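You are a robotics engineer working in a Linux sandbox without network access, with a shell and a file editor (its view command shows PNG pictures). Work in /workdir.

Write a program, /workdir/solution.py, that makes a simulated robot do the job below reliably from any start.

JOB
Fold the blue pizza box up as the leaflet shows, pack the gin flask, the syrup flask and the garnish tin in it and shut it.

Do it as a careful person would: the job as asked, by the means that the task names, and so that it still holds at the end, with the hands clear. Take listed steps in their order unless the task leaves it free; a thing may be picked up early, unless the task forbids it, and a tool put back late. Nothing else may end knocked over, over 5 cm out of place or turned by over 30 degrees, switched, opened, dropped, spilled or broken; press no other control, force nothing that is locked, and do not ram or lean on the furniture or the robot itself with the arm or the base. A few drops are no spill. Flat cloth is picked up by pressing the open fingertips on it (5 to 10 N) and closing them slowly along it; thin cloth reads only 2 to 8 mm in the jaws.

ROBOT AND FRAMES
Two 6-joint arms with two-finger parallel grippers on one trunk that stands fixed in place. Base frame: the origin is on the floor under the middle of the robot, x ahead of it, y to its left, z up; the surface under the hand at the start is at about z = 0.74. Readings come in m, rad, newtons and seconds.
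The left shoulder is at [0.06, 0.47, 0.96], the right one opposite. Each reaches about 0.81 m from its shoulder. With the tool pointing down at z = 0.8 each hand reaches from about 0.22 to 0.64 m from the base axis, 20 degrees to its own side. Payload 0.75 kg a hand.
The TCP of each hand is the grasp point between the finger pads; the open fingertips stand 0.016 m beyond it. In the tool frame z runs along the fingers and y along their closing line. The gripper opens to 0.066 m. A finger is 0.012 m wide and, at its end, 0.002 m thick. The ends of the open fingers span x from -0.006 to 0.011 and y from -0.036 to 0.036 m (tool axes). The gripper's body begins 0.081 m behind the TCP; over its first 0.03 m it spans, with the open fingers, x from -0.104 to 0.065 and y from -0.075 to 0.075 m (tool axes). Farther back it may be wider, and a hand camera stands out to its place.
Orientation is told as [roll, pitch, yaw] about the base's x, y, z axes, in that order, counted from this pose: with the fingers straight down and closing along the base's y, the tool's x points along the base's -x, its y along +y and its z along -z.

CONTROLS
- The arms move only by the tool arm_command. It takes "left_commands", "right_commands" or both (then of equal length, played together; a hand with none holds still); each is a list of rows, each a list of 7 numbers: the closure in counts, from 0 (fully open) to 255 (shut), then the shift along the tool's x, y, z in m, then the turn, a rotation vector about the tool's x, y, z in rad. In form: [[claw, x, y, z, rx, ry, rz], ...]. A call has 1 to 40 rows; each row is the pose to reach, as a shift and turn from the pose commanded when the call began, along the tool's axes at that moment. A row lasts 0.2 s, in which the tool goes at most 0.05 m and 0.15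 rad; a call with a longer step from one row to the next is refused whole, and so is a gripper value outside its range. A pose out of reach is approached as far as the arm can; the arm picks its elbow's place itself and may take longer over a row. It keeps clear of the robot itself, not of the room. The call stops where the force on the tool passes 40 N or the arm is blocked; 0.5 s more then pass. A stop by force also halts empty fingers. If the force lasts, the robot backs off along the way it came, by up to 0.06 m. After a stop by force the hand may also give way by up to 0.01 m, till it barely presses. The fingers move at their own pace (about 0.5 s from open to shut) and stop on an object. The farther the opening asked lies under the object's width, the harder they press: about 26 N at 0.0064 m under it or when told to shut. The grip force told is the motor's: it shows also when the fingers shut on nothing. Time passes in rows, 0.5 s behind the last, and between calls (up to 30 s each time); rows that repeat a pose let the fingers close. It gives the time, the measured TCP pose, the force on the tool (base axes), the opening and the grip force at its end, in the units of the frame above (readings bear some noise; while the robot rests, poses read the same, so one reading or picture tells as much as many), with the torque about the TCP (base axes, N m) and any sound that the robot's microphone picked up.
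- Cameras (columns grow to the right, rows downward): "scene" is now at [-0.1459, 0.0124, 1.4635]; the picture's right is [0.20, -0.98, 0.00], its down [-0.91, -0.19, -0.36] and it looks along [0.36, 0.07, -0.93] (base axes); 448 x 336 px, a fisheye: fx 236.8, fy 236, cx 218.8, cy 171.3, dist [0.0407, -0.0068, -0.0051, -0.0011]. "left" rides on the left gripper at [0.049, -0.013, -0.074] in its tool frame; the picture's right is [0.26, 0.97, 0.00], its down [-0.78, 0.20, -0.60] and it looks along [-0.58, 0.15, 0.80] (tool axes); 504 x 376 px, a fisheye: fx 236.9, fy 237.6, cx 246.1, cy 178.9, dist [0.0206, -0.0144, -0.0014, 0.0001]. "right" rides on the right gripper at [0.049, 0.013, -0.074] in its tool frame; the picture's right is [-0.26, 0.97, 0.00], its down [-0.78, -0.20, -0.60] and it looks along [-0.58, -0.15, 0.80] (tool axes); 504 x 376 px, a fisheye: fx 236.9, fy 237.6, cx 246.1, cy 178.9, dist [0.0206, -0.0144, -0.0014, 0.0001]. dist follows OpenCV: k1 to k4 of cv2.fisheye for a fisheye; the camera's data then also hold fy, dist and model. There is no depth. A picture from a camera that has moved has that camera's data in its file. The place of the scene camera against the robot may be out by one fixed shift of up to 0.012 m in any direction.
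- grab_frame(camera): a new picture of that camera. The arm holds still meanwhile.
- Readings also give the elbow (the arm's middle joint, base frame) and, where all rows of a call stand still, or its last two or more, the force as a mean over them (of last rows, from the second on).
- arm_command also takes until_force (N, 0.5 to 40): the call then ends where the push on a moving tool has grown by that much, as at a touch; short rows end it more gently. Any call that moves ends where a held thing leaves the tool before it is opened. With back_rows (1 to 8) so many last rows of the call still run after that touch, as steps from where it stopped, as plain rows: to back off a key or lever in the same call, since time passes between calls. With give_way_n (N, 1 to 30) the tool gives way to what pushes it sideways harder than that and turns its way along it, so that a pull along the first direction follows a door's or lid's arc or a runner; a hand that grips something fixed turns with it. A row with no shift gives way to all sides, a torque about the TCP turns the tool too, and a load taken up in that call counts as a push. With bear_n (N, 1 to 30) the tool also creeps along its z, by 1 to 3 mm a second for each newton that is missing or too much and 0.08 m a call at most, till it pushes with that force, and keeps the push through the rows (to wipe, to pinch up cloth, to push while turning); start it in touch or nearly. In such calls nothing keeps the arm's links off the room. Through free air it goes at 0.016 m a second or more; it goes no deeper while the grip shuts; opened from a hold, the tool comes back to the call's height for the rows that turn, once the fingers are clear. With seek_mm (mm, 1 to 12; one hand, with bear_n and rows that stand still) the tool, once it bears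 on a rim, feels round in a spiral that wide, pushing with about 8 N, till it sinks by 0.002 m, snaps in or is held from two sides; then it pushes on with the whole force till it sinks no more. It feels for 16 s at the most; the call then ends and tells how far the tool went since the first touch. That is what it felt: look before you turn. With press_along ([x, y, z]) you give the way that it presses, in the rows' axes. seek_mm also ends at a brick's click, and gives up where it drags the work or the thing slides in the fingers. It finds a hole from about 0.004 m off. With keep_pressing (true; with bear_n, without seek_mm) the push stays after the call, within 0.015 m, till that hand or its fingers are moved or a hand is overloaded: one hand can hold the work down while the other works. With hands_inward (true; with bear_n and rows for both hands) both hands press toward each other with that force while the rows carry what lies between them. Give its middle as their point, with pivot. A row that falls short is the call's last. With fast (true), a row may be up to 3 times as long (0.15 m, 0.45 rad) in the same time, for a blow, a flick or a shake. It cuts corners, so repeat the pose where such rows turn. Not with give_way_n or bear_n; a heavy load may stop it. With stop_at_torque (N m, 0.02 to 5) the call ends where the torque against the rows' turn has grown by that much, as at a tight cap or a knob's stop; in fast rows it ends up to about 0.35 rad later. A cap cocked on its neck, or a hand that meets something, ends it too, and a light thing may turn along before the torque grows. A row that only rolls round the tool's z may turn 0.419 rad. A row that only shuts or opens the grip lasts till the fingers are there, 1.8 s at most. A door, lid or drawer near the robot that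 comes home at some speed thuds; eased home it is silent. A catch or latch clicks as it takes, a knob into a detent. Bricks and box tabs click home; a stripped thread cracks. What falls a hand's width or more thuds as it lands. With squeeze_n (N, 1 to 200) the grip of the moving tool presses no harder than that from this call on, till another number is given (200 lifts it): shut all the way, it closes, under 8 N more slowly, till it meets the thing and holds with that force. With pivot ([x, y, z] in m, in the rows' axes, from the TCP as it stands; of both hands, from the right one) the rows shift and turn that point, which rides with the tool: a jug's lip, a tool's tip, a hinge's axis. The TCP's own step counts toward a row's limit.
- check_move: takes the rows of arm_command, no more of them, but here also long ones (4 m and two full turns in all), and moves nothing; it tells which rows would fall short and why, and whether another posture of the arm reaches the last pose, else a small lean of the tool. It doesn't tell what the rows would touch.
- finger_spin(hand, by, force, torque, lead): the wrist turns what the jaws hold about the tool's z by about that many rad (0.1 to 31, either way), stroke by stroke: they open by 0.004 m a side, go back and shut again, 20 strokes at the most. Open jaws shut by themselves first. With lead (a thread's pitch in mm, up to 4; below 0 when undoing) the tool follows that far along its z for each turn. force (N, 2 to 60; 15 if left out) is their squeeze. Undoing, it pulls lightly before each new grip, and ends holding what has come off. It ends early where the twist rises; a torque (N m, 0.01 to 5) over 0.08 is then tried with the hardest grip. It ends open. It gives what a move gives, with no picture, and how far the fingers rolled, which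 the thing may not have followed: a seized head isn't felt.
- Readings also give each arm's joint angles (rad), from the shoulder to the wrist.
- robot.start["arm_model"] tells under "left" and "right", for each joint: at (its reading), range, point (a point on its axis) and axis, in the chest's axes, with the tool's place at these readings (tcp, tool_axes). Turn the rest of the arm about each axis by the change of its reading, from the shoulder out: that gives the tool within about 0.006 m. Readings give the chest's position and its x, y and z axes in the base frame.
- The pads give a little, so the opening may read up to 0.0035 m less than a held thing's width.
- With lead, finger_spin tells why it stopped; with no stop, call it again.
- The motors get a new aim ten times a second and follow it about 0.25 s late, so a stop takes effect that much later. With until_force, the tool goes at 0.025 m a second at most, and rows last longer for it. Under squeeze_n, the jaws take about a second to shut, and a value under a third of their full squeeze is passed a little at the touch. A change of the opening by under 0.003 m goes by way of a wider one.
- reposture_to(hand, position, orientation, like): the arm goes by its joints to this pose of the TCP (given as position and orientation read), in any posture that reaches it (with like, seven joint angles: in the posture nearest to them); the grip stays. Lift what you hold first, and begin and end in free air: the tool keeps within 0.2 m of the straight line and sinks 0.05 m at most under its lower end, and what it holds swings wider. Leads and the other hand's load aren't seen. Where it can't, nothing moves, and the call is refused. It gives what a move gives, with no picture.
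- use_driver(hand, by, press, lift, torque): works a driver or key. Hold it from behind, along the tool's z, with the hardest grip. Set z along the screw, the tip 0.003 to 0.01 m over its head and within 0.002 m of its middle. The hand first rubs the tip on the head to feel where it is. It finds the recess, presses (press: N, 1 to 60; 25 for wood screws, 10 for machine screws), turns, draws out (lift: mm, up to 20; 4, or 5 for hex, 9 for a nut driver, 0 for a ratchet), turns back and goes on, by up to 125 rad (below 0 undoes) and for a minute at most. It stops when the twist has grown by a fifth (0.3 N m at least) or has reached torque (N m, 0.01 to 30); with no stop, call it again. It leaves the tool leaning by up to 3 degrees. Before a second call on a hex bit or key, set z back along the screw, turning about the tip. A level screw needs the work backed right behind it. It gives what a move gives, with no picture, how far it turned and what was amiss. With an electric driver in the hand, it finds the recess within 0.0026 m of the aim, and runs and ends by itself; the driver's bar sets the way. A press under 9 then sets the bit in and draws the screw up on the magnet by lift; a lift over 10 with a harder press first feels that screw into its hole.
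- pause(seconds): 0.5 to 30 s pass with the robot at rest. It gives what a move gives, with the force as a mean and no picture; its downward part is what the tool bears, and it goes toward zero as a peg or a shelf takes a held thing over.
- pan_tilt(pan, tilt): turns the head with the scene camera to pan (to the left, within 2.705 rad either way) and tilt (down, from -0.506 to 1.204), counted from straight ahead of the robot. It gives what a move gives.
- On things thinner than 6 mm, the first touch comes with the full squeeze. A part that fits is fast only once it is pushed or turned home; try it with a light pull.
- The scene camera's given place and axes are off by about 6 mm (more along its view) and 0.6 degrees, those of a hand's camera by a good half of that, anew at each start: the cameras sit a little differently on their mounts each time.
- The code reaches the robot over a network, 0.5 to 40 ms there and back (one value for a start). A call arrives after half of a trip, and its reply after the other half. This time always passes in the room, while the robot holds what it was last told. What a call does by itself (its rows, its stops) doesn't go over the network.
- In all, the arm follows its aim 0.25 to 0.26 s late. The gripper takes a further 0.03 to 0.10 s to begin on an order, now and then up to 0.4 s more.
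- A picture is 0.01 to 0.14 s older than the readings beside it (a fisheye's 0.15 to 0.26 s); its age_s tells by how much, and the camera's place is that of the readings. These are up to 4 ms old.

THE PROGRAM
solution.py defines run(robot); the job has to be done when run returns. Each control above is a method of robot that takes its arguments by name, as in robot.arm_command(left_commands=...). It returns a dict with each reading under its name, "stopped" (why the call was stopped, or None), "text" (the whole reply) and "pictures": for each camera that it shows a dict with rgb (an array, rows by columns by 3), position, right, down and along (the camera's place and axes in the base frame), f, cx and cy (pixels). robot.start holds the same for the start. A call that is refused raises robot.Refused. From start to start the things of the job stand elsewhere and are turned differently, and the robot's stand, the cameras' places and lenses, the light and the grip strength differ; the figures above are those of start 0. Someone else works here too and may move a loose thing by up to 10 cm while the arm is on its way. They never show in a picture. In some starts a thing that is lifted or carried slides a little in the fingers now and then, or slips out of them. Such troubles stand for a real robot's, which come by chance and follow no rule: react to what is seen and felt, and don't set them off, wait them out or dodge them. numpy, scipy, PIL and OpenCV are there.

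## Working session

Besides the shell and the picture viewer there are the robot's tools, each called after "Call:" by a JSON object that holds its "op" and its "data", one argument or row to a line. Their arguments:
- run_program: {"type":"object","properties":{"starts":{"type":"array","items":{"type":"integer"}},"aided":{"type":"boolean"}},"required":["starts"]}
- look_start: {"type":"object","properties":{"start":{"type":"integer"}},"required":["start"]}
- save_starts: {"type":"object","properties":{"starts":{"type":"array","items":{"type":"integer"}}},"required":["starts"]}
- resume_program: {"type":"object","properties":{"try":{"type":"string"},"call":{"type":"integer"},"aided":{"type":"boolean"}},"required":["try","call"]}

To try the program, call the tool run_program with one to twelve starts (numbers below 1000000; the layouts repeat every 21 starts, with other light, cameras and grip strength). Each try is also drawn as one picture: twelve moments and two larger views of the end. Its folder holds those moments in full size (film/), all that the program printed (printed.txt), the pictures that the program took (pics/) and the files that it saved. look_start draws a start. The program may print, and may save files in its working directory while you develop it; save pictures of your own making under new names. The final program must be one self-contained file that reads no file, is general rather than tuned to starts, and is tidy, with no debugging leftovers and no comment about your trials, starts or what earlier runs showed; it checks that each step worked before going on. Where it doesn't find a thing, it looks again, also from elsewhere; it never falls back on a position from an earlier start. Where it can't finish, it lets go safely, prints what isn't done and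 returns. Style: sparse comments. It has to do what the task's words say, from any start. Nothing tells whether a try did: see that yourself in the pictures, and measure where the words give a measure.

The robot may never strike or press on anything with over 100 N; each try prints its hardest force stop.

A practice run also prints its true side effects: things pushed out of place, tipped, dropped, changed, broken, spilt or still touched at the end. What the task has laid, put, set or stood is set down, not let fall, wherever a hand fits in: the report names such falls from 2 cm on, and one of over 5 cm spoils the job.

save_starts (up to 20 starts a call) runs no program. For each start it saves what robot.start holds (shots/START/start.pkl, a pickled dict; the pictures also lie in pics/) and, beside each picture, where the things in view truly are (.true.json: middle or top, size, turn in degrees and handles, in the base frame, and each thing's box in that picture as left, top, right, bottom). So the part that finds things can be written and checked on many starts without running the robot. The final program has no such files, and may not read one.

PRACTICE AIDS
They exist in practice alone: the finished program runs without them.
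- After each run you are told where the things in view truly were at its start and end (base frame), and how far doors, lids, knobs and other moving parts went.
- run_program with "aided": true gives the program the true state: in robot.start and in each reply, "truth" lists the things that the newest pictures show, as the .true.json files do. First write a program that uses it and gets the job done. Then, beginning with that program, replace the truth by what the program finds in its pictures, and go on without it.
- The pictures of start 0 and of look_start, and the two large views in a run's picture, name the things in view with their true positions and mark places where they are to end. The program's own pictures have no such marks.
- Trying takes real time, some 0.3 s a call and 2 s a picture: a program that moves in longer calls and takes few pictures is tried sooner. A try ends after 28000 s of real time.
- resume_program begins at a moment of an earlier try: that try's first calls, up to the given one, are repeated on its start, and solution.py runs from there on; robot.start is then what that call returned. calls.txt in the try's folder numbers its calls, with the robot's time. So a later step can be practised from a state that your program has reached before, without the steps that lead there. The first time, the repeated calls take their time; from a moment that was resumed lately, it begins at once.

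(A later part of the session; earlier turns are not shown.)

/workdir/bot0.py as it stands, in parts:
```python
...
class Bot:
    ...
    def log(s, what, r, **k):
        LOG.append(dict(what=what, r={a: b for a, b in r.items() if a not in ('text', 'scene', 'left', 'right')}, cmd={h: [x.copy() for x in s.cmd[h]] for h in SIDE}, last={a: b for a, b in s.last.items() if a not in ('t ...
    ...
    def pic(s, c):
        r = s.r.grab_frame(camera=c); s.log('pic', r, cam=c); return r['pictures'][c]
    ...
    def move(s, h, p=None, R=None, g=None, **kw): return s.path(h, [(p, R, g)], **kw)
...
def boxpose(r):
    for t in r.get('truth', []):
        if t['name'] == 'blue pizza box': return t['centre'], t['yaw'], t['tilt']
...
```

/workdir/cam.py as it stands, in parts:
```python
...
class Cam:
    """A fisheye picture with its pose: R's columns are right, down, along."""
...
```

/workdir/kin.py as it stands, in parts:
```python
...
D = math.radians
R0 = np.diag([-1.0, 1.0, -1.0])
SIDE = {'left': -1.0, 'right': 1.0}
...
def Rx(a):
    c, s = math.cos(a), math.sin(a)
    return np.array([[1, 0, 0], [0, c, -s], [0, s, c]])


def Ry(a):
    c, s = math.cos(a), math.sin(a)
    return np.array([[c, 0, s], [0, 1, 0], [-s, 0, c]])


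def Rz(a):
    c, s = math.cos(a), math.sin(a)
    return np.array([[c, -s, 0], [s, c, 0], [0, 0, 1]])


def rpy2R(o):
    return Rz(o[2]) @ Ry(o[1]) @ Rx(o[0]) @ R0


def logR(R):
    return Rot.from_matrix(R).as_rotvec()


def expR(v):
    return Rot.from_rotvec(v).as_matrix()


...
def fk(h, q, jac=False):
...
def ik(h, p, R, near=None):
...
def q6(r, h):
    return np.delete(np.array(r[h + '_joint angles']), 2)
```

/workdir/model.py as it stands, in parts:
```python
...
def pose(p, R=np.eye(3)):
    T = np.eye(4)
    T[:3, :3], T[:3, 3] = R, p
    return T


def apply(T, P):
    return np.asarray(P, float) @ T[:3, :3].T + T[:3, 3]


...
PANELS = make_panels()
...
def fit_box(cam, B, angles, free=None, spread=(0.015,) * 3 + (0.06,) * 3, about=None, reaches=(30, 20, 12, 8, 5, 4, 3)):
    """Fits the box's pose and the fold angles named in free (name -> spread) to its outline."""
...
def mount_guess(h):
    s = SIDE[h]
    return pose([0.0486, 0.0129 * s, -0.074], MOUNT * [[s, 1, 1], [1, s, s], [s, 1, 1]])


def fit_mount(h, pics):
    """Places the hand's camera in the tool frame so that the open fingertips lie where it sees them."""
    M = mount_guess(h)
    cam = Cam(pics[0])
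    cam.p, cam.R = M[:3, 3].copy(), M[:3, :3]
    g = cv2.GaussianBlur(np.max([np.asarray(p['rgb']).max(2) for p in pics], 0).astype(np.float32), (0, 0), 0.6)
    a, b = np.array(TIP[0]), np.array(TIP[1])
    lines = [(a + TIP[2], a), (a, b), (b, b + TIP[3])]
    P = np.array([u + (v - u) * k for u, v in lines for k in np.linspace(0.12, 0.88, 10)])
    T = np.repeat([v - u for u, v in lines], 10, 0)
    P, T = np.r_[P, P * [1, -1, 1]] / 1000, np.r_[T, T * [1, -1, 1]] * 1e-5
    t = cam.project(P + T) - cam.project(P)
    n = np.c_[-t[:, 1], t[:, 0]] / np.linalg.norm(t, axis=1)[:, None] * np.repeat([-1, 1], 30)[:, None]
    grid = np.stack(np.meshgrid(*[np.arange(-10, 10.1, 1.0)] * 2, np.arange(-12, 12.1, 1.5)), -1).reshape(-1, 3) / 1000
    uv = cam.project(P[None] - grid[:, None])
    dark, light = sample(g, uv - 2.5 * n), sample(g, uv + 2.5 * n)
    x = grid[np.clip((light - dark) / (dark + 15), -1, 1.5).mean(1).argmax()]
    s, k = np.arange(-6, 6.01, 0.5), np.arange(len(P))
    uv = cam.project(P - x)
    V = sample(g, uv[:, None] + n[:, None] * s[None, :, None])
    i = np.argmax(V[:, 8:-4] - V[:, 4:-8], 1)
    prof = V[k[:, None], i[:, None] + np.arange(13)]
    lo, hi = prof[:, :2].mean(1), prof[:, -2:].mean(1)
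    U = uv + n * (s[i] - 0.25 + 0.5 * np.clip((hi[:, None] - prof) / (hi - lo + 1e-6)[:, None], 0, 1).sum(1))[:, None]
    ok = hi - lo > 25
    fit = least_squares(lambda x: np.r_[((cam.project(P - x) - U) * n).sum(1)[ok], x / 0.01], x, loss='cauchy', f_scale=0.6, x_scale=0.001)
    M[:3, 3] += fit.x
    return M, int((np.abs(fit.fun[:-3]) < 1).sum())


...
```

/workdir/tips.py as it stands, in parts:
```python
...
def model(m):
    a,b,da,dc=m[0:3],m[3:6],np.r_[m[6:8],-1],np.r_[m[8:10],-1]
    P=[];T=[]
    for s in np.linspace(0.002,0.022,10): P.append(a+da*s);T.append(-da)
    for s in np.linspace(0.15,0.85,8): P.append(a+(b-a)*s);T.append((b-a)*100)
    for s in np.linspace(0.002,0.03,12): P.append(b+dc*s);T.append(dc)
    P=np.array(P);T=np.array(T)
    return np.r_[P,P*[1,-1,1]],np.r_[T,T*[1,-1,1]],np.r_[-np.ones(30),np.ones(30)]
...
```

```bash
cd /workdir && sed -i 's/np.repeat(\[-1, 1\], 30)/np.repeat([1, -1], 30)/; s/^TIP = .*/TIP = [(8.6, 33, 16), (-1.6, 33, 16), (1.95, 8.9, -14.0), (-3.2, 0.0, -16.0)]/' model.py && cat > tips5.py <<'EOF'
exec(open('kin.py').read()); exec(open('cam.py').read()); exec(open('model.py').read())
import pickle,time
np.set_printoptions(suppress=True, linewidth=200, precision=1)
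for i in range(20):
    L=pickle.load(open(f'runs/{"006" if i<10 else "007"}_start{i}/log.pkl','rb'))
    for j,h in enumerate(SIDE):
        ps=[e['r']['pictures'][h] for e in L if h in e['r'].get('pictures',{})]
        t=time.time()
        M,n=fit_mount(h,ps[:1]); M2,n2=fit_mount(h,ps[-1:]); print((M[:3,3]-mount_guess(h)[:3,3])*1000,n,(M2-M)[:3,3]*1000,n2,end='  ')
    print()
print(time.time()-t)
EOF
time python3 tips5.py
```

```text
[ 1.6  0.9 -1.7] 60 [ 0. -0. -0.] 60  [-1.7  2.9  5. ] 59 [0. 0. 0.] 58  
[ 0.7 -2.8 -1.5] 55 [0. 0. 0.] 55  [-2.5  1.5  0.4] 59 [-0.  -0.   0.2] 59  
[ 3.8 -0.3 -3.6] 46 [-0.1 -0.1  0.6] 57  [-1.1  1.3 -0.8] 58 [ 0.   0.  -0.1] 58  
[-2.1 -1.8 -1.1] 57 [-0.1 -0.  -0. ] 55  [ 1.2  1.3 -0.7] 59 [0. 0. 0.] 58  
[ 0.3 -3.6 -7.5] 50 [-0.5 -0.1  2. ] 58  [ 0.8  1.  -1.9] 60 [-0.   0.   0.1] 60  
[0.4 2.9 2.2] 60 [ 0. -0.  0.] 60  [ 1.   0.6 -1.1] 60 [ 0.  -0.   0.1] 60  
[-1.8  2.5  1.2] 60 [ 0.  -0.   0.1] 53  [ 0.7 -0.4  1.7] 57 [-0.1  0.1  0.1] 58  
[-1.7  2.   0.2] 55 [-0.1 -0.1  0.8] 60  [-3.5  1.7  1. ] 59 [0.  0.1 0.1] 59  
[ 5.1  1.1 -0.6] 57 [-0.   0.   0.1] 59  [-3.8 -0.3  4.4] 60 [ 0.  0. -0.] 54  
[ 4.7  1.3 -4. ] 59 [ 0.1 -0.  -0. ] 60  [-7.6 -4.1  5.5] 60 [0. 0. 0.] 60  
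[ 4.3 -3.1 -1.9] 58 [-0.  0. -0.] 55  [-2.7 -1.6  0.8] 60 [-0.   0.   0.1] 60  
[ 0.8 -2.6 -3.8] 56 [-0.1 -0.  -0. ] 44  [0.7 0.4 4.2] 58 [ 0.1 -0.   0. ] 57  
[-2.7  1.4 -2.5] 53 [ 0.1 -0.1 -0.2] 56  [-2.   0.4  1.3] 57 [-0.   0.   0.2] 57  
[ 3.  -3.6 -5.2] 57 [-0.2  0.3  0.6] 55  [ 1.2  1.2 -1.7] 56 [-0.  -0.   0.2] 58  
[ 1.   0.  -5.2] 60 [-0.1  0.1  0.3] 59  [-2.4 -1.  -3.2] 60 [ 0. -0.  0.] 60  
[ 5.8 -1.1 -1.8] 55 [ 0.1  0.  -0. ] 58  [-0.7  2.6 -3.3] 59 [ 0.1  0.  -0.2] 57  
[ 1.3 -1.9  1.4] 59 [0. 0. 0.] 59  [ 0.  -0.1 -3.3] 60 [0.  0.  0.2] 60  
[ 2.9  0.1 -2.6] 56 [ 0.1  0.  -0. ] 60  [-0.3 -2.8 -2.5] 59 [-0.1 -0.   0.1] 60  
[-7.5  1.8  4.7] 48 [ 0.1 -0.2  1.4] 50  [ 1.1 -0.1  3.3] 58 [-0. -0.  0.] 60  
[2.3 3.3 1. ] 56 [ 0. -0.  0.] 60  [ 0.4  1.8 -9.7] 60 [ 0.  -0.   0.1] 59  
0.08992671966552734
real	0m4.736s
user	0m3.890s
sys	0m0.632s
```

```bash
cd /workdir && cat > e.py <<'EOF'
def tool(head, tilt, yaw):
    a = Rz(head) @ [0, -1, 0]
    return expR(a * tilt) @ Rz(yaw) @ R0
def main(b):
    c, yaw, _ = boxpose(b.last); c = np.array(c)
    rg = np.random.default_rng(int(c[0] * 1e4))
    b.move('right', [0.28, -0.33, 1.05], R0, quiet=True)
    for h in ('left', 'right'):
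        for k in range(3):
            while True:
                p = c + [rg.uniform(-.08, .08), rg.uniform(-.08, .08) + 0.05 * (h == 'left'), 0.11]
                R = tool(rg.uniform(-3, 3), rg.uniform(0, 0.6), rg.uniform(-1.5, 1.5))
                q = ik(h, p, R)
                if q is not None and q[2] > 0.55 and 0.4 < q[4] < 2 and abs(q[5]) < 2.6: break
            b.move(h, p, R, quiet=True); b.pic(h)
            for j in range(12):
                for _ in range(100):
                    s = rg.choice([0.3, 1.0])
                    p2 = b.cmd[h][0] + s * (rg.normal(size=3) * 0.015 + 0.3 * (p - b.cmd[h][0])); R2 = expR(s * rg.normal(size=3) * 0.07) @ b.cmd[h][1]
                    q = ik(h, p2, R2)
                    if q is not None and q[2] > 0.4 and p2[2] > 0.81 and q[4] < 2.1: break
                b.move(h, p2, R2, step=0.012, astep=0.06, quiet=True); b.pic(h)
        b.move(h, [0.28, 0.25 * (-SIDE[h]), 1.05], R0, quiet=True)
EOF
cat kin.py bot0.py e.py > solution.py
```

```text
(no output)
```

Call:
{"op": "run_program", "data": {
  "starts": [3,1,0],
  "aided": true
}}

```text
start 3: the program ran to its end; ended at 86 s after 159 calls; force stops 0; side effects: none; picture: runs/009_start3/film.png
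truly, at the start (base frame, m): blue pizza box middle [0.352, -0.12, 0.741], turned 174.0 degrees; gin flask middle [0.299, 0.174, 0.751], turned 25.0 degrees; blue pizza box inside top [0.352, -0.122, 0.743], turned 174.0 degrees; syrup flask middle [0.469, 0.218, 0.751], turned -167.0 degrees; garnish tin middle [0.309, 0.311, 0.752], turned 52.0 degrees; blue pizza box front wall middle [0.365, 0.002, 0.741], turned to -0.0 degrees (shut 90.0, open 0.0); blue pizza box right side middle [0.236, -0.108, 0.741], turned to 0.0 degrees (shut 90.0, open 0.0); blue pizza box left side middle [0.469, -0.132, 0.741], turned to 0.0 degrees (shut 90.0, open 0.0); blue pizza box wall top middle [0.368, 0.03, 0.741], turned to -0.0 degrees (shut 90.0, open 0.0); blue pizza box back wall middle [0.34, -0.242, 0.741], turned to -0.0 degrees (shut 90.0, open 0.0); blue pizza box right front ear middle [0.248, 0.014, 0.741], turned to -0.0 degrees (shut 90.0, open 0.0); blue pizza box inner wall middle [0.371, 0.059, 0.741], turned to 0.0 degrees (shut 90.0, open 0.0); blue pizza box left front ear middle [0.481, -0.01, 0.741], turned to -0.0 degrees (shut 90.0, open 0.0); blue pizza box right back ear middle [0.223, -0.229, 0.741], turned to 0.0 degrees (shut 90.0, open 0.0); blue pizza box left back ear middle [0.456, -0.253, 0.741], turned to 0.0 degrees (shut 90.0, open 0.0); leaflet middle [0.643, -0.186, 0.873], turned -92.0 degrees
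truly, at the end (base frame, m): blue pizza box middle [0.352, -0.12, 0.741], turned 174.0 degrees; gin flask middle [0.299, 0.174, 0.751], turned 25.0 degrees; blue pizza box inside top [0.352, -0.122, 0.743], turned 174.0 degrees; syrup flask middle [0.469, 0.218, 0.751], turned -167.0 degrees; garnish tin middle [0.309, 0.311, 0.752], turned 52.0 degrees; blue pizza box back wall middle [0.34, -0.242, 0.741], turned to -0.0 degrees (shut 90.0, open 0.0); blue pizza box right back ear middle [0.223, -0.229, 0.741], turned to 0.0 degrees (shut 90.0, open 0.0); blue pizza box lid middle [0.328, -0.358, 0.741], turned to 0.0 degrees (shut 90.0, open 0.0); blue pizza box right lid wing middle [0.221, -0.35, 0.741], turned to 0.0 degrees (shut 90.0, open 0.0); blue pizza box right side middle [0.236, -0.108, 0.741], turned to 0.0 degrees (shut 90.0, open 0.0); blue pizza box left back ear middle [0.456, -0.253, 0.741], turned to 0.0 degrees (shut 90.0, open 0.0); blue pizza box left lid wing middle [0.434, -0.372, 0.741], turned to 0.0 degrees (shut 90.0, open 0.0); blue pizza box inner wall middle [0.371, 0.059, 0.741], turned to 0.0 degrees (shut 90.0, open 0.0); blue pizza box left side middle [0.469, -0.132, 0.741], turned to 0.0 degrees (shut 90.0, open 0.0); blue pizza box lid flap middle [0.316, -0.47, 0.741], turned to 0.0 degrees (shut 90.0, open 0.0); blue pizza box wall top middle [0.368, 0.03, 0.741], turned to -0.0 degrees (shut 90.0, open 0.0)
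truly, parts that move: blue pizza box front wall turns from 90 (shut) to 0 (open) degrees: -0 at the start, -0 to -0 on the way, -0 at the end; blue pizza box right side turns from 90 (shut) to 0 (open) degrees: 0 at the start, 0 to 0 on the way, 0 at the end; blue pizza box left side turns from 90 (shut) to 0 (open) degrees: 0 at the start, 0 to 0 on the way, 0 at the end; blue pizza box wall top turns from 90 (shut) to 0 (open) degrees: -0 at the start, -0 to -0 on the way, -0 at the end; blue pizza box back wall turns from 90 (shut) to 0 (open) degrees: -0 at the start, -0 to -0 on the way, -0 at the end; blue pizza box right front ear turns from 90 (shut) to 0 (open) degrees: -0 at the start, -0 to -0 on the way, -0 at the end; blue pizza box inner wall turns from 90 (shut) to 0 (open) degrees: 0 at the start, 0 to 0 on the way, 0 at the end; blue pizza box left front ear turns from 90 (shut) to 0 (open) degrees: -0 at the start, -0 to -0 on the way, -0 at the end

start 1: the program ran to its end; ended at 82 s after 159 calls; force stops 0; side effects: none; picture: runs/009_start1/film.png
truly, at the start (base frame, m): blue pizza box middle [0.417, -0.133, 0.741], turned -163.0 degrees; gin flask middle [0.307, 0.113, 0.751], turned 31.0 degrees; blue pizza box inside top [0.418, -0.134, 0.743], turned -163.0 degrees; syrup flask middle [0.411, 0.203, 0.751], turned -164.0 degrees; garnish tin middle [0.555, 0.18, 0.752], turned 32.0 degrees; blue pizza box right side middle [0.305, -0.168, 0.741], turned to 0.0 degrees (shut 90.0, open 0.0); blue pizza box inner wall middle [0.363, 0.039, 0.741], turned to 0.0 degrees (shut 90.0, open 0.0); blue pizza box right front ear middle [0.269, -0.051, 0.741], turned to -0.0 degrees (shut 90.0, open 0.0); blue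 pizza box wall top middle [0.372, 0.012, 0.741], turned to -0.0 degrees (shut 90.0, open 0.0); blue pizza box front wall middle [0.381, -0.016, 0.741], turned to -0.0 degrees (shut 90.0, open 0.0); blue pizza box right back ear middle [0.342, -0.284, 0.741], turned to 0.0 degrees (shut 90.0, open 0.0); blue pizza box back wall middle [0.454, -0.249, 0.741], turned to -0.0 degrees (shut 90.0, open 0.0); blue pizza box left front ear middle [0.492, 0.019, 0.741], turned to -0.0 degrees (shut 90.0, open 0.0); blue pizza box left side middle [0.529, -0.098, 0.741], turned to 0.0 degrees (shut 90.0, open 0.0); blue pizza box left back ear middle [0.565, -0.214, 0.741], turned to 0.0 degrees (shut 90.0, open 0.0); blue pizza box right lid wing middle [0.388, -0.396, 0.741], turned to 0.0 degrees (shut 90.0, open 0.0)
truly, at the end (base frame, m): blue pizza box middle [0.417, -0.133, 0.741], turned -163.0 degrees; gin flask middle [0.307, 0.113, 0.751], turned 31.0 degrees; blue pizza box inside top [0.418, -0.134, 0.743], turned -163.0 degrees; syrup flask middle [0.411, 0.203, 0.751], turned -164.0 degrees; garnish tin middle [0.555, 0.18, 0.752], turned 32.0 degrees; blue pizza box right back ear middle [0.342, -0.284, 0.741], turned to 0.0 degrees (shut 90.0, open 0.0); blue pizza box right side middle [0.305, -0.168, 0.741], turned to 0.0 degrees (shut 90.0, open 0.0); blue pizza box back wall middle [0.454, -0.249, 0.741], turned to -0.0 degrees (shut 90.0, open 0.0); blue pizza box right lid wing middle [0.388, -0.396, 0.741], turned to 0.0 degrees (shut 90.0, open 0.0); blue pizza box right front ear middle [0.269, -0.051, 0.741], turned to -0.0 degrees (shut 90.0, open 0.0); blue pizza box inner wall middle [0.363, 0.039, 0.741], turned to 0.0 degrees (shut 90.0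, open 0.0); blue pizza box lid middle [0.489, -0.361, 0.741], turned to 0.0 degrees (shut 90.0, open 0.0); blue pizza box wall top middle [0.372, 0.012, 0.741], turned to -0.0 degrees (shut 90.0, open 0.0); blue pizza box front wall middle [0.381, -0.016, 0.741], turned to -0.0 degrees (shut 90.0, open 0.0); blue pizza box left back ear middle [0.565, -0.214, 0.741], turned to 0.0 degrees (shut 90.0, open 0.0); blue pizza box left side middle [0.529, -0.098, 0.741], turned to 0.0 degrees (shut 90.0, open 0.0)
truly, parts that move: blue pizza box right side turns from 90 (shut) to 0 (open) degrees: 0 at the start, 0 to 0 on the way, 0 at the end; blue pizza box inner wall turns from 90 (shut) to 0 (open) degrees: 0 at the start, 0 to 0 on the way, 0 at the end; blue pizza box right front ear turns from 90 (shut) to 0 (open) degrees: -0 at the start, -0 to -0 on the way, -0 at the end; blue pizza box wall top turns from 90 (shut) to 0 (open) degrees: -0 at the start, -0 to -0 on the way, -0 at the end; blue pizza box front wall turns from 90 (shut) to 0 (open) degrees: -0 at the start, -0 to -0 on the way, -0 at the end; blue pizza box right back ear turns from 90 (shut) to 0 (open) degrees: 0 at the start, 0 to 0 on the way, 0 at the end; blue pizza box back wall turns from 90 (shut) to 0 (open) degrees: -0 at the start, -0 to -0 on the way, -0 at the end; blue pizza box left front ear turns from 90 (shut) to 0 (open) degrees: -0 at the start, -0 to -0 on the way, -0 at the end

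start 0: the program ran to its end; ended at 88 s after 159 calls; force stops 0; side effects: none; picture: runs/009_start0/film.png
truly, at the start (base frame, m): blue pizza box middle [0.417, -0.132, 0.741], turned 143.0 degrees; gin flask middle [0.437, 0.146, 0.751], turned 98.0 degrees; blue pizza box inside top [0.416, -0.133, 0.743], turned 143.0 degrees; syrup flask middle [0.529, 0.156, 0.751], turned -178.0 degrees; garnish tin middle [0.31, 0.158, 0.752], turned 1.0 degrees; blue pizza box back wall middle [0.344, -0.23, 0.741], turned to -0.0 degrees (shut 90.0, open 0.0); blue pizza box right side middle [0.324, -0.062, 0.741], turned to 0.0 degrees (shut 90.0, open 0.0); blue pizza box left side middle [0.511, -0.202, 0.741], turned to 0.0 degrees (shut 90.0, open 0.0); blue pizza box front wall middle [0.491, -0.034, 0.741], turned to -0.0 degrees (shut 90.0, open 0.0); blue pizza box right back ear middle [0.251, -0.159, 0.741], turned to 0.0 degrees (shut 90.0, open 0.0); blue pizza box left back ear middle [0.438, -0.3, 0.741], turned to 0.0 degrees (shut 90.0, open 0.0); blue pizza box wall top middle [0.508, -0.011, 0.741], turned to -0.0 degrees (shut 90.0, open 0.0); blue pizza box right front ear middle [0.397, 0.036, 0.741], turned to -0.0 degrees (shut 90.0, open 0.0); blue pizza box left front ear middle [0.584, -0.104, 0.741], turned to -0.0 degrees (shut 90.0, open 0.0); blue pizza box inner wall middle [0.525, 0.012, 0.741], turned to -0.0 degrees (shut 90.0, open 0.0); blue pizza box lid middle [0.274, -0.323, 0.741], turned to -0.0 degrees (shut 90.0, open 0.0)
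truly, at the end (base frame, m): blue pizza box middle [0.417, -0.132, 0.741], turned 143.0 degrees; gin flask middle [0.437, 0.146, 0.751], turned 98.0 degrees; blue pizza box inside top [0.416, -0.133, 0.743], turned 143.0 degrees; syrup flask middle [0.529, 0.156, 0.751], turned -178.0 degrees; garnish tin middle [0.31, 0.158, 0.752], turned 1.0 degrees; blue pizza box back wall middle [0.344, -0.23, 0.741], turned to -0.0 degrees (shut 90.0, open 0.0); blue pizza box lid middle [0.274, -0.323, 0.741], turned to -0.0 degrees (shut 90.0, open 0.0); blue pizza box right lid wing middle [0.186, -0.262, 0.741], turned to 0.0 degrees (shut 90.0, open 0.0); blue pizza box right back ear middle [0.251, -0.159, 0.741], turned to 0.0 degrees (shut 90.0, open 0.0); blue pizza box left lid wing middle [0.357, -0.39, 0.741], turned to 0.0 degrees (shut 90.0, open 0.0); blue pizza box left back ear middle [0.438, -0.3, 0.741], turned to 0.0 degrees (shut 90.0, open 0.0); blue pizza box lid flap middle [0.206, -0.413, 0.741], turned to 0.0 degrees (shut 90.0, open 0.0); blue pizza box right side middle [0.324, -0.062, 0.741], turned to 0.0 degrees (shut 90.0, open 0.0); blue pizza box left side middle [0.511, -0.202, 0.741], turned to 0.0 degrees (shut 90.0, open 0.0); blue pizza box right front ear middle [0.397, 0.036, 0.741], turned to -0.0 degrees (shut 90.0, open 0.0); siphon spout middle [0.542, 0.43, 0.778], turned -90.0 degrees
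truly, parts that move: blue pizza box back wall turns from 90 (shut) to 0 (open) degrees: -0 at the start, -0 to -0 on the way, -0 at the end; blue pizza box right side turns from 90 (shut) to 0 (open) degrees: 0 at the start, 0 to 0 on the way, 0 at the end; blue pizza box left side turns from 90 (shut) to 0 (open) degrees: 0 at the start, 0 to 0 on the way, 0 at the end; blue pizza box front wall turns from 90 (shut) to 0 (open) degrees: -0 at the start, -0 to -0 on the way, -0 at the end; blue pizza box right back ear turns from 90 (shut) to 0 (open) degrees: 0 at the start, 0 to 0 on the way, 0 at the end; blue pizza box left back ear turns from 90 (shut) to 0 (open) degrees: 0 at the start, 0 to 0 on the way, 0 at the end; blue pizza box wall top turns from 90 (shut) to 0 (open) degrees: -0 at the start, -0 to -0 on the way, -0 at the end; blue pizza box right front ear turns from 90 (shut) to 0 (open) degrees: -0 at the start, -0 to -0 on the way, -0 at the end
```

```bash
cd /workdir && cat > an3.py <<'EOF'
exec(open('kin.py').read()); exec(open('cam.py').read()); exec(open('model.py').read())
import pickle,time
np.set_printoptions(suppress=True, linewidth=200, precision=1)
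out=[]
for st in (3,1,0):
    L=pickle.load(open(f'runs/009_start{st}/log.pkl','rb'))
    t=[t for t in L[0]['r']['truth'] if t['name']=='blue pizza box'][0]
    B=pose([*t['centre'][:2],0.74],Rz(D(t['yaw']-180)))
    for h in SIDE:
        ps=[e['r']['pictures'][h] for e in L if h in e['r'].get('pictures',{})]
        M,n=fit_mount(h,ps[:6]); t0=time.time()
        for e in L:
            if e['what']!='pic' or e['cam']!=h: continue
            l=e['last']; T=pose(l[h+'_position'],rpy2R(l[h+'_orientation'])); c=Cam(e['r']['pictures'][h]); C=T@M; c.p,c.R=C[:3,3],C[:3,:3]
            Bh,_,good,_=fit_box(c,B,{},about=T[:3,3])
            Tt=B@np.linalg.inv(Bh)@T; q=q6(l,h); J=fk(h,q,True)[2]
            d=np.linalg.solve(J,np.r_[Tt[:3,3]-T[:3,3],logR(Tt[:3,:3]@T[:3,:3].T)])
            qr=ik(h,T[:3,3],T[:3,:3],q)
            out.append(dict(st=st,h=h,q=q,qr=qr,qc=ik(h,*e['cmd'][h],q),d=d,good=good,dp=Tt[:3,3]-T[:3,3],T=T,Tt=Tt))
        print(st,h,n,(time.time()-t0)/39,[o['good'] for o in out[-39:]])
pickle.dump(out,open('fit9.pkl','wb'))
EOF
python3 an3.py; python3 -c "import matplotlib; print(matplotlib.__version__)"
```

```text
3 left 57 0.10287193762950408 [195, 195, 184, 196, 188, 189, 191, 197, 205, 201, 201, 199, 199, 163, 168, 162, 166, 154, 161, 153, 156, 122, 131, 133, 134, 132, 138, 138, 149, 152, 146, 147, 145, 172, 138, 147, 149, 148, 131]
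3 right 60 0.09759306296324119 [184, 181, 179, 182, 177, 193, 198, 207, 186, 150, 144, 141, 135, 121, 126, 132, 132, 125, 120, 125, 142, 118, 90, 87, 86, 89, 123, 90, 83, 71, 78, 82, 85, 89, 91, 91, 105, 140, 141]
1 left 58 0.10585185809013171 [180, 168, 157, 164, 165, 162, 164, 160, 151, 151, 172, 167, 167, 183, 185, 194, 178, 181, 179, 206, 222, 247, 239, 249, 245, 243, 209, 214, 223, 223, 228, 230, 231, 211, 218, 214, 211, 203, 202]
1 right 59 0.10250474856450008 [166, 183, 178, 173, 169, 177, 182, 183, 134, 144, 117, 117, 118, 115, 117, 164, 165, 134, 132, 122, 125, 128, 137, 139, 130, 135, 137, 106, 108, 119, 119, 120, 123, 116, 114, 115, 108, 140, 137]
0 left 60 0.1000677316616743 [151, 144, 126, 121, 136, 134, 131, 116, 109, 119, 125, 125, 126, 119, 114, 112, 115, 123, 121, 116, 113, 106, 114, 123, 129, 175, 197, 203, 178, 167, 170, 169, 176, 201, 222, 219, 223, 222, 221]
0 right 58 0.0933995124621269 [129, 127, 127, 129, 132, 132, 130, 128, 132, 134, 139, 138, 132, 129, 124, 121, 121, 121, 119, 120, 117, 132, 130, 140, 135, 136, 86, 88, 77, 77, 77, 69, 74, 89, 84, 82, 62, 61, 63]Traceback (most recent call last):
  File "<string>", line 1, in <module>
    import matplotlib; print(matplotlib.__version__)
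    ^^^^^^^^^^^^^^^^^
ModuleNotFoundError: No module named 'matplotlib'
```

```bash
cd /workdir && cat > an4.py <<'EOF'
exec(open('kin.py').read())
import pickle
np.set_printoptions(suppress=True, linewidth=200, precision=1)
O=pickle.load(open('fit9.pkl','rb'))
def play(x,b):
    y=x.copy()
    for i in range(1,len(x)): y[i]=np.clip(y[i-1],x[i]-b,x[i]+b)
    return y-x
for k in range(6):
    o=O[39*k:39*k+39]; qc=np.array([a['qc'] for a in o]); qr=np.array([a['qr'] for a in o]); d=np.array([a['d'] for a in o])
    small=np.arange(39)%13>1
    s1=[];s2=[]
    for j in range(6):
        best=None
        for b in np.arange(0,0.045,0.001):
            r=(qr-qc)[:,j]-play(qc[:,j],b); m=np.array([r[13*g+2:13*g+13].mean() for g in range(3)]); e=(r-np.repeat(m,13))[small].std()
            if best is None or e<best[0]: best=(e,b,m)
        s1.append('b%d m%s e%.1f'%(best[1]*1000,np.round(best[2]*1000).astype(int),best[0]*1000))
        best=None
        for b in np.arange(0,0.045,0.001):
            r=d[:,j]-play(qr[:,j],b); m=np.array([r[13*g+2:13*g+13].mean() for g in range(3)]); e=(r-np.repeat(m,13))[small].std()
            if best is None or e<best[0]: best=(e,b,m)
        s2.append('b%d m%s e%.1f'%(best[1]*1000,np.round(best[2]*1000).astype(int),best[0]*1000))
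    print(o[0]['st'],o[0]['h'],'fric',' | '.join(s1)); print('      play',' | '.join(s2))
o=O[39:52]
for a,p in zip(o[1:],o): print((a['qc']-p['qc'])*1000,'err',(a['qr']-a['qc'])*1000,'true',a['d']*1000,a['dp']*1000)
EOF
python3 an4.py
```

```text
3 left fric b3 m[0 1 0] e1.4 | b23 m[15 23 17] e3.0 | b9 m[7 0 3] e4.9 | b5 m[-11  -3  -4] e2.8 | b5 m[ 5 10  8] e4.3 | b4 m[ 7 -2 -2] e3.9
      play b2 m[-3  1  6] e2.6 | b3 m[16 -1  8] e12.3 | b12 m[-29  10 -11] e23.0 | b5 m[-12 -30 -33] e6.3 | b7 m[43  0 13] e15.9 | b4 m[19 31 33] e7.2
3 right fric b3 m[ 0 -1  0] e1.6 | b19 m[ 2  1 11] e3.2 | b8 m[ 1 -4 -2] e3.7 | b5 m[ 9 14  6] e3.9 | b5 m[12 13 14] e3.2 | b5 m[-12 -18  -8] e4.0
      play b3 m[ 8 11  4] e6.0 | b9 m[4 9 4] e9.1 | b15 m[  6 -13  -7] e18.3 | b13 m[-24 -26 -15] e12.6 | b7 m[11 22 19] e17.0 | b15 m[43 58 51] e16.8
1 left fric b2 m[ 0  1 -1] e1.6 | b19 m[27 15 14] e3.3 | b8 m[-14  -2   3] e7.0 | b5 m[ 2 -5 -6] e6.9 | b6 m[23 14 10] e5.1 | b6 m[-4  3  7] e7.3
      play b2 m[-9  1 -1] e4.1 | b8 m[-25  -6  -1] e8.8 | b19 m[ 52   5 -13] e14.4 | b9 m[29  4 13] e15.5 | b11 m[-51 -23  -7] e11.9 | b9 m[18 50 46] e12.8
1 right fric b3 m[1 1 0] e1.9 | b21 m[ 9  9 24] e5.6 | b10 m[-5  3 -5] e6.2 | b5 m[-2 -3  2] e2.4 | b6 m[12 10 14] e4.4 | b6 m[ 5  5 -3] e3.8
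      play b3 m[ 3 -6  6] e2.5 | b0 m[ 8  7 12] e6.1 | b4 m[-15  -7 -19] e11.8 | b9 m[ -5   0 -16] e5.9 | b7 m[15 18 20] e7.8 | b10 m[26 14 29] e7.4
0 left fric b3 m[0 0 0] e1.4 | b22 m[18 13 13] e6.6 | b12 m[ 5 -2  1] e7.5 | b5 m[-1 -3  0] e4.3 | b8 m[12 14 11] e4.2 | b6 m[-1  1 -5] e5.0
      play b1 m[-1  6  8] e3.1 | b7 m[-9 -5 -8] e6.3 | b10 m[26 13 23] e12.6 | b2 m[ -5  -7 -16] e10.3 | b7 m[-25 -11 -22] e9.2 | b0 m[-4  8 18] e12.0
0 right fric b3 m[1 1 1] e1.1 | b22 m[20 23  6] e5.3 | b9 m[-12 -13   0] e8.2 | b4 m[ -1   1 -16] e4.6 | b4 m[16 17 12] e5.4 | b4 m[-3 -2 19] e5.6
      play b2 m[1 0 0] e2.7 | b5 m[-19 -12 -11] e5.1 | b11 m[31 18 27] e8.8 | b2 m[-4 -3 13] e10.6 | b9 m[-16  -3 -15] e6.8 | b2 m[  3   2 -19] e12.8
[  43.6  -57.    63.2 -103.6  -69.2   45.9] err [ -4.   21.5 -10.7  15.4  17.  -24.2] true [  0.8   9.3  -4.5 -11.4  12.9  38.8] [ 1.8 -1.2 -1.6]
[-30.8  -2.8   1.1  14.4 -13.3 -22.7] err [  0.9  19.4  -8.6   8.1  13.5 -16.9] true [ 19.9   5.9   0.  -30.2  14.7  52.8] [-3.8  1.9  0.2]
[ -0.9  22.6 -37.4   2.4  19.5 -24.6] err [  0.4  -3.5   8.5   7.1   5.5 -12.7] true [  6.2   2.7  11.3 -24.4   2.3  50.9] [-0.5 -2.3 -2.2]
[ 14.  -77.9  89.5   4.2 -64.5  26.6] err [ -3.4  21.2  -6.5   6.9  14.4 -14.2] true [  2.9  22.2 -21.  -25.1  23.9  35. ] [ 4.3  2.  -1.6]
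[ -7.9  21.9  17.9 -45.4  79.5 161.6] err [  3.1  -2.3  -5.6   5.2   5.4 -13.8] true [  7.9   5.9  -5.1 -15.9   0.8  26.1] [-0.7  3.4  0.2]
[  4.   19.1 -20.8  17.4   6.9 -15.4] err [ -2.8 -19.6  12.    8.1   1.5 -15.6] true [  6.1   1.1   3.5 -31.8   9.1  51.8] [ 1.7 -0.5  1.6]
[ 32.   56.8 -60.  116.1  47.6 -81.2] err [  1.3 -13.6   4.5  -1.6  12.    0.8] true [  4.   -2.3   6.6 -31.9   4.9  48.7] [ 2.5 -1.1  2. ]
[ -67.5   50.  -110.6  125.1  -74.9 -144.3] err [  4.2 -15.5   9.7  -0.9  19.2  -2.8] true [ 14.6  -3.   12.9 -39.2  11.7  61.1] [-1.6 -3.1  0.5]
[ -12.9   -1.1  133.7 -128.3 -203.6  157.9] err [  2.6 -12.5  -4.7  10.4  19.8  -9.4] true [  6.9   0.3 -15.9   4.6  34.1  14.9] [-0.2  0.4  3.7]
[-11.1 -19.7  13.3   9.   -0.7 -14. ] err [ 4.   7.4 -5.1  4.6 17.2 -9.1] true [ 11.2  -0.3  -3.6 -23.3  11.4  46. ] [-1.1  2.   2.3]
[  7.9 -16.8  28.9 -60.9 -27.2  47.1] err [ -2.2  21.8  -8.3  17.2  19.3 -19. ] true [ 4.4  2.1 -9.   1.6 21.1 24.6] [ 0.  -0.2  1.3]
[-19.6  18.6 -12.2  18.5   9.1  -4.6] err [  2.6   1.4   6.    7.5   8.2 -13.7] true [ 12.3   0.3  -0.1 -19.1  10.9  35.4] [-2.4  0.9  1. ]
```

```bash
cd /workdir
cat > arm.py <<'EOF'
OPEN = 0.066
FRICTION = np.array([3, 20, 9, 5, 5, 5]) / 1000
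SAG = np.array([0, 14, -2, 0, 12, 0]) / 1000
LOW = np.array([-3.0, -1.75, 0.25, -3.0, -1.8, -3.0])
HIGH = np.array([3.0, 1.18, 3.0, 3.0, 2.15, 3.0])


class Failed(Exception):
    pass


def blend(A, B, k):
    return pose(A[:3, 3] + (B[:3, 3] - A[:3, 3]) * k, A[:3, :3] @ expR(logR(A[:3, :3].T @ B[:3, :3]) * k))


def apart(A, B):
    return np.linalg.norm(A[:3, 3] - B[:3, 3]), np.linalg.norm(logR(A[:3, :3].T @ B[:3, :3]))


def claw(opening):
    return int(round(255 * (1 - np.clip(opening / OPEN, 0, 1))))


class Arm:
    """One arm: keeps the commanded pose and leads the joints by their friction and sag."""

    def __init__(self, rig, h):
        self.rig, self.h = rig, h
        self.want = self.read()
        self.sent = self.want.copy()
        self.q = ik(h, self.want[:3, 3], self.want[:3, :3], q6(rig.last, h))
        self.lead = np.zeros(6)
        self.trim = np.zeros(6)
        self.grip = claw(self.opening())
        self.mount = mount_guess(h)

    def read(self):
        r = self.rig.last
        return pose(r[self.h + '_position'], rpy2R(r[self.h + '_orientation']))

    def opening(self):
        return self.rig.last[self.h + '_opening']

    def solve(self, T, near=None):
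        q = ik(self.h, T[:3, 3], T[:3, :3], self.q if near is None else near)
        return q if q is not None and (q > LOW).all() and (q < HIGH).all() else None

    def plan(self, poses, opening, step, turn):
        """Commanded poses and claw values along the straight legs through poses."""
        out, last, g = [], self.sent, self.grip
        want, q, lead = self.want, self.q, self.lead
        for T, width in zip(poses, opening):
            d, a = apart(want, T)
            n = max(1, math.ceil(max(d / step, a / turn) - 1e-6))
            g = g if width is None else claw(width)
            for k in range(1, n + 1):
                qk = self.solve(blend(want, T, k / n), q)
                if qk is None:
                    raise Failed('the %s hand cannot reach %s' % (self.h, np.round(T[:3, 3], 3)))
                lead, q = np.clip(lead + (qk - q) / 0.003, -1, 1), qk
                C = pose(*fk(self.h, q + lead * FRICTION - SAG + self.trim))
                d, a = apart(last, C)
                m = max(1, math.ceil(max(d / 0.048, a / 0.145)))
                out += [(blend(last, C, j / m), g) for j in range(1, m + 1)]
                last = C
            want = T
        self.want, self.q, self.lead, self.grip = want, q, lead, g
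        return out

    def rows(self, part):
        inv = np.linalg.inv(self.sent)
        self.sent = part[-1][0]
        return [[g, *map(float, (inv @ C)[:3, 3]), *map(float, logR((inv @ C)[:3, :3]))] for C, g in part]

    def move(self, *poses, opening=None, step=0.03, turn=0.1, hold=0, **kw):
        opening = opening if isinstance(opening, list) else [opening] * len(poses)
        plan = self.plan(poses, opening, step, turn)
        plan += plan[-1:] * hold
        for i in range(0, len(plan), 40):
            r = self.rig.send(**{self.h + '_commands': self.rows(plan[i:i + 40])}, **kw)
            if r['stopped']:
                self.want = self.sent = self.read()
                self.q, self.lead = self.solve(self.want), np.zeros(6)
                break
        return r

    def jaws(self, opening, hold=1, **kw):
        self.grip = claw(opening)
        return self.rig.send(**{self.h + '_commands': [[self.grip] + [0.0] * 6] * hold}, **kw)

    def settle(self, T, tol=0.0015, tries=3):
        """Goes to T in free air and takes out what the readings show is left."""
        self.move(T, step=0.02)
        for _ in range(tries):
            now = self.read()
            d, a = apart(now, T)
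            if d < tol and a < 6 * tol:
                break
            q = self.solve(now)
            sent = ik(self.h, self.sent[:3, 3], self.sent[:3, :3], q)
            self.trim = np.clip(sent - q + SAG - self.lead * FRICTION, -0.025, 0.025)
            self.want, self.q = now, q
            self.move(T)

    def look(self):
        cam = Cam(self.rig.frame(self.h))
        C = self.read() @ self.mount
        cam.p, cam.R = C[:3, 3], C[:3, :3]
        return cam
EOF
cat > dev.py <<'EOF'
import pickle
np.set_printoptions(suppress=True, linewidth=200, precision=1)
LOG = []
NAMES = {'left side': ('side', 1), 'right side': ('side', -1), 'front wall': 'front', 'wall top': 'top', 'inner wall': 'inner', 'back wall': 'back', 'lid': 'lid', 'lid flap': 'flap',
         'left lid wing': ('wing', 1), 'right lid wing': ('wing', -1), 'left front ear': ('ear', 1, 1), 'left back ear': ('ear', 1, -1), 'right front ear': ('ear', -1, 1), 'right back ear': ('ear', -1, -1)}
def short(k): return k if isinstance(k, str) else k[0][0] + ''.join('+' if s > 0 else '-' for s in k[1:])
class Rig:
    def __init__(s, robot):
        s.robot = robot; s.last = robot.start; s.true = {}; s.trueB = None; s.note(s.last)
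        s.left, s.right = Arm(s, 'left'), Arm(s, 'right')
        if s.last['t'] == 0:
            for a in (s.left, s.right):
                a.sent = pose(a.sent[:3, 3] + [0, 0, 0.003], R0)
                a.mount = fit_mount(a.h, [s.last['pictures'][a.h]])[0]
    def note(s, r):
        for t in r.get('truth', []):
            n = t['name'].replace('blue pizza box ', '')
            if 'now' in t and n in NAMES: s.true[NAMES[n]] = D(t['now'])
            if n == 'blue pizza box': s.trueB = pose([*t['centre'][:2], 0.74], Rz(D(t['yaw'] - 180))); s.tb = (t['centre'], (t['yaw']) % 360 - 180, t['tilt'])
        LOG.append(dict(r={a: b for a, b in r.items() if a not in ('text', 'scene', 'left', 'right', 'arm_model')}, last={a: b for a, b in s.last.items() if a not in ('text', 'pictures', 'truth', 'scene', 'left', 'right', 'arm_model')}, true=dict(s.true), trueB=s.trueB))
    def send(s, **kw):
        s.last = s.robot.arm_command(**kw); s.note(s.last); return s.last
    def frame(s, c):
        r = s.robot.grab_frame(camera=c); s.note(r); return r['pictures'][c]
    def pause(s, t):
        s.last = s.robot.pause(seconds=t); s.note(s.last)
    def head(s, pan, tilt):
        s.last = s.robot.pan_tilt(pan=pan, tilt=tilt); s.note(s.last)
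    def tell(s, what, a=None):
        x = ''
        if a is not None: x = 'err %s %s op %.1f F %s' % ((a.read() - a.want)[:3, 3] * 1000, np.degrees(logR(a.read()[:3, :3] @ a.want[:3, :3].T)), a.opening() * 1000, np.round(s.last[a.h + '_contact_force']).astype(int))
        print('#%d' % (len(LOG) - 1), what, x, s.tb, ' '.join('%s=%.0f' % (short(k), np.degrees(v)) for k, v in s.true.items() if abs(v) > 0.01), s.last['stopped'] or '', *[l for l in s.last['text'].split('\n') if 'sound' in l or 'heard' in l])
def run(robot):
    g = Rig(robot)
    try: main(g)
    finally: pickle.dump(LOG, open('log.pkl', 'wb'))
def hand(tip, R, y=0.0):
    return pose(np.array(tip) / 1000 - R @ [0.0035, y / 1000, 0.016], R)
def aim(yaw, roll=0, pitch=0):
    # closing line (tool y) along box heading yaw; roll lifts the +y finger; pitch leans the body to tool +x
    return Rz(D(yaw - 90)) @ R0 @ Rx(-D(roll)) @ Ry(-D(pitch))
def locate(g, a, B=None, free=None):
    cam = a.look(); B0 = g.trueB if B is None else B
    Bh, ang, good, sure = fit_box(cam, B0, g.true, free, about=a.read()[:3, 3])
    T = np.linalg.inv(Bh) @ a.read()
    print('  fit', good, 'tips', apply(T, [[0.0035, -a.opening() / 2, 0.016], [0.0035, a.opening() / 2, 0.016]]).ravel() * 1000, 'corr', (apply(Bh, T[:3, 3]) - apply(B0, T[:3, 3])) * 1000, np.degrees(logR(Bh[:3, :3] @ B0[:3, :3].T)))
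    return Bh
EOF
cat > e.py <<'EOF'
def main(g):
    a = g.right
    g.head(-0.2, 0.95)
    g.left.move(pose([0.26, 0.25, 1.0], R0))
    B = g.trueB
    I = 82
    a.move(B @ hand([I, 0, 70], aim(0, -2.5), -33))
    a.settle(B @ hand([I, 0, 25], aim(0, -2.5), -33)); g.tell('above', a)
    B = locate(g, a)
    a.settle(B @ hand([I, 0, 12], aim(0, -2.5), -33)); g.tell('above', a)
    B = locate(g, a, B)
    for z in (3, -2, -7):
        a.move(B @ hand([I, 0, z], aim(0, -2.5), -33), step=0.005); g.tell('down %d' % z, a)
    locate(g, a, B)
    a.jaws(0, hold=3, squeeze_n=5); g.tell('squeeze', a)
    locate(g, a, B)
    for roll in (3, 10, 20, 30, 40, 48):
        w = a.opening() * 500
        a.move(B @ hand([I, 0, -7], aim(0, roll), -w), turn=0.05); g.tell('roll %d' % roll, a)
    locate(g, a, B); g.frame('scene')
    a.jaws(OPEN, hold=2); g.tell('open', a)
    a.move(B @ hand([I - 5, 0, 60], aim(0, 48), -33)); g.tell('off', a)
    for k in range(3): g.pause(4); g.tell('wait')
    a.move(B @ hand([I - 5, 0, 60], aim(0, 0), -33)); locate(g, a, B)
EOF
cat > mk.sh <<'EOF'
cat kin.py cam.py model.py arm.py dev.py e.py > solution.py
EOF
sh mk.sh; python3 -c "
exec(open('solution.py').read())
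print(aim(0,10),aim(0,0,10))"
```

```text
[[-0.   1.   0.2]
 [ 1.   0.   0. ]
 [ 0.   0.2 -1. ]] [[-0.   1.   0. ]
 [ 1.   0.  -0.2]
 [-0.2  0.  -1. ]]
```

Call:
{"op": "run_program", "data": {
  "starts": [3],
  "aided": true
}}

```text
start 3: the program crashed; ended at 25 s after 21 calls; force stops 0; side effects: kit is still touched; picture: runs/010_start3/film.png
truly, at the start (base frame, m): blue pizza box middle [0.352, -0.12, 0.741], turned 174.0 degrees; gin flask middle [0.299, 0.174, 0.751], turned 25.0 degrees; blue pizza box inside top [0.352, -0.122, 0.743], turned 174.0 degrees; syrup flask middle [0.469, 0.218, 0.751], turned -167.0 degrees; garnish tin middle [0.309, 0.311, 0.752], turned 52.0 degrees; blue pizza box front wall middle [0.365, 0.002, 0.741], turned to -0.0 degrees (shut 90.0, open 0.0); blue pizza box right side middle [0.236, -0.108, 0.741], turned to 0.0 degrees (shut 90.0, open 0.0); blue pizza box left side middle [0.469, -0.132, 0.741], turned to 0.0 degrees (shut 90.0, open 0.0); blue pizza box wall top middle [0.368, 0.03, 0.741], turned to -0.0 degrees (shut 90.0, open 0.0); blue pizza box back wall middle [0.34, -0.242, 0.741], turned to -0.0 degrees (shut 90.0, open 0.0); blue pizza box right front ear middle [0.248, 0.014, 0.741], turned to -0.0 degrees (shut 90.0, open 0.0); blue pizza box inner wall middle [0.371, 0.059, 0.741], turned to 0.0 degrees (shut 90.0, open 0.0); blue pizza box left front ear middle [0.481, -0.01, 0.741], turned to -0.0 degrees (shut 90.0, open 0.0); blue pizza box right back ear middle [0.223, -0.229, 0.741], turned to 0.0 degrees (shut 90.0, open 0.0); blue pizza box left back ear middle [0.456, -0.253, 0.741], turned to 0.0 degrees (shut 90.0, open 0.0); leaflet middle [0.643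, -0.186, 0.873], turned -92.0 degrees
truly, at the end (base frame, m): blue pizza box middle [0.357, -0.117, 0.741], turned 174.0 degrees; gin flask middle [0.299, 0.174, 0.751], turned 25.0 degrees; blue pizza box inside top [0.357, -0.119, 0.743], turned 174.0 degrees; syrup flask middle [0.469, 0.218, 0.751], turned -167.0 degrees; garnish tin middle [0.309, 0.311, 0.752], turned 52.0 degrees; blue pizza box left side middle [0.474, -0.129, 0.742], turned to 0.5 degrees (shut 90.0, open 0.0); blue pizza box left back ear middle [0.462, -0.25, 0.742], turned to 0.1 degrees (shut 90.0, open 0.0); blue pizza box left front ear middle [0.486, -0.007, 0.742], turned to 0.0 degrees (shut 90.0, open 0.0); blue pizza box back wall middle [0.345, -0.239, 0.742], turned to 0.0 degrees (shut 90.0, open 0.0); blue pizza box front wall middle [0.37, 0.005, 0.742], turned to 0.0 degrees (shut 90.0, open 0.0); blue pizza box wall top middle [0.372, 0.033, 0.742], turned to -0.0 degrees (shut 90.0, open 0.0); blue pizza box right side middle [0.241, -0.105, 0.742], turned to -0.0 degrees (shut 90.0, open 0.0); blue pizza box inner wall middle [0.375, 0.062, 0.742], turned to -0.0 degrees (shut 90.0, open 0.0); leaflet middle [0.643, -0.186, 0.873], turned -92.0 degrees; blue pizza box right back ear middle [0.229, -0.227, 0.742], turned to 0.1 degrees (shut 90.0, open 0.0); blue pizza box right front ear middle [0.253, 0.017, 0.742], turned to 0.0 degrees (shut 90.0, open 0.0)
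truly, parts that move: blue pizza box front wall turns from 90 (shut) to 0 (open) degrees: -0 at the start, -0 to -0 on the way, 0 at the end; blue pizza box right side turns from 90 (shut) to 0 (open) degrees: 0 at the start, 0 to 0 on the way, -0 at the end; blue pizza box left side turns from 90 (shut) to 0 (open) degrees: 0 at the start, 0 to 0.5 on the way, 0.5 at the end; blue pizza box wall top turns from 90 (shut) to 0 (open) degrees: -0 at the start, -0 to -0 on the way, -0 at the end; blue pizza box back wall turns from 90 (shut) to 0 (open) degrees: -0 at the start, -0 to -0 on the way, 0 at the end; blue pizza box right front ear turns from 90 (shut) to 0 (open) degrees: -0 at the start, -0 to -0 on the way, 0 at the end; blue pizza box inner wall turns from 90 (shut) to 0 (open) degrees: 0 at the start, 0 to 0 on the way, -0 at the end; blue pizza box left front ear turns from 90 (shut) to 0 (open) degrees: -0 at the start, -0 to -0 on the way, 0 at the end
#6 above err [-0.5  0.1 -0.2] [-0.   0.2  0.2] op 66.0 F [6 5 0] ([0.352, -0.12, 0.741], -6.0, 0)  
  fit 187 tips [ 83.3   1.2  25.5 149.2  -0.2  22.4] corr [-1.8 -0.5 -0.7] [ 0.7 -0.1  1.4]
#11 above err [ 0.9  0.6 -0.9] [ 0.1 -0.3 -0.1] op 66.0 F [15 13 -7] ([0.352, -0.12, 0.741], -6.0, 0)  
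  fit 184 tips [ 81.3   1.2  10.5 147.2   1.1   7.8] corr [ 1.6 -0.5  0.5] [-0.1 -0.2 -0. ]
#13 down 3 err [2.3 0.2 1. ] [ 0.1 -0.4 -0.1] op 66.0 F [-13 -10   4] ([0.352, -0.12, 0.741], -6.0, 0)  
#14 down -2 err [3.9 1.2 6. ] [ 0.3 -0.7 -0.1] op 66.0 F [-13 -11   9] ([0.353, -0.119, 0.741], -6.0, 0)  
#15 down -7 err [ 5.6  2.5 11. ] [ 0.5 -0.9  0.1] op 66.0 F [-16 -12  14] ([0.355, -0.118, 0.741], -6.0, 0)  
  fit 170 tips [ 85.4  -0.1   3.3 151.3  -0.1   1.5] corr [2.5 3.1 0.2] [0.1 0.  0.1]
#17 squeeze err [ 5.6  4.5 11.2] [ 0.9 -0.9  0.1] op 57.0 F [-6 -5 12] ([0.359, -0.116, 0.741], -6.0, 0)  
  fit 155 tips [ 85.6   0.7   3.6 142.6   1.    2. ] corr [6.6 3.9 0. ] [ 0.1  0.1 -0.1]
#19 roll 3 err [ 2.9  4.1 10.9] [ 1.1 -1.2  0. ] op 40.2 F [ 1  1 -3] ([0.36, -0.116, 0.741], -6.0, 0)  
#20 roll 10 err [3.  3.3 9.3] [ 0.8 -1.   0.3] op 15.0 F [ 5  6 -4] ([0.362, -0.117, 0.741], -6.0, 0)  
#21 roll 20 err [4.  2.1 8.5] [ 0.8 -0.5  0.1] op 0.0 F [11 10 -4] ([0.357, -0.117, 0.741], -6.0, 0)  
Traceback (most recent call last):
  File "solution.py", line 472, in run
    try: main(g)
         ~~~~^^^
  File "solution.py", line 503, in main
    a.move(B @ hand([I, 0, -7], aim(0, roll), -w), turn=0.05); g.tell('roll %d' % roll, a)
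    ~~~~~~^^^^^^^^^^^^^^^^^^^^^^^^^^^^^^^^^^^^^^^^^^^^^^^^^^^
  File "solution.py", line 405, in move
    plan = self.plan(poses, opening, step, turn)
  File "solution.py", line 387, in plan
    raise Failed('the %s hand cannot reach %s' % (self.h, np.round(T[:3, 3], 3)))
<run_path>.Failed: the right hand cannot reach [ 0.4 -0.1  0.7]
```

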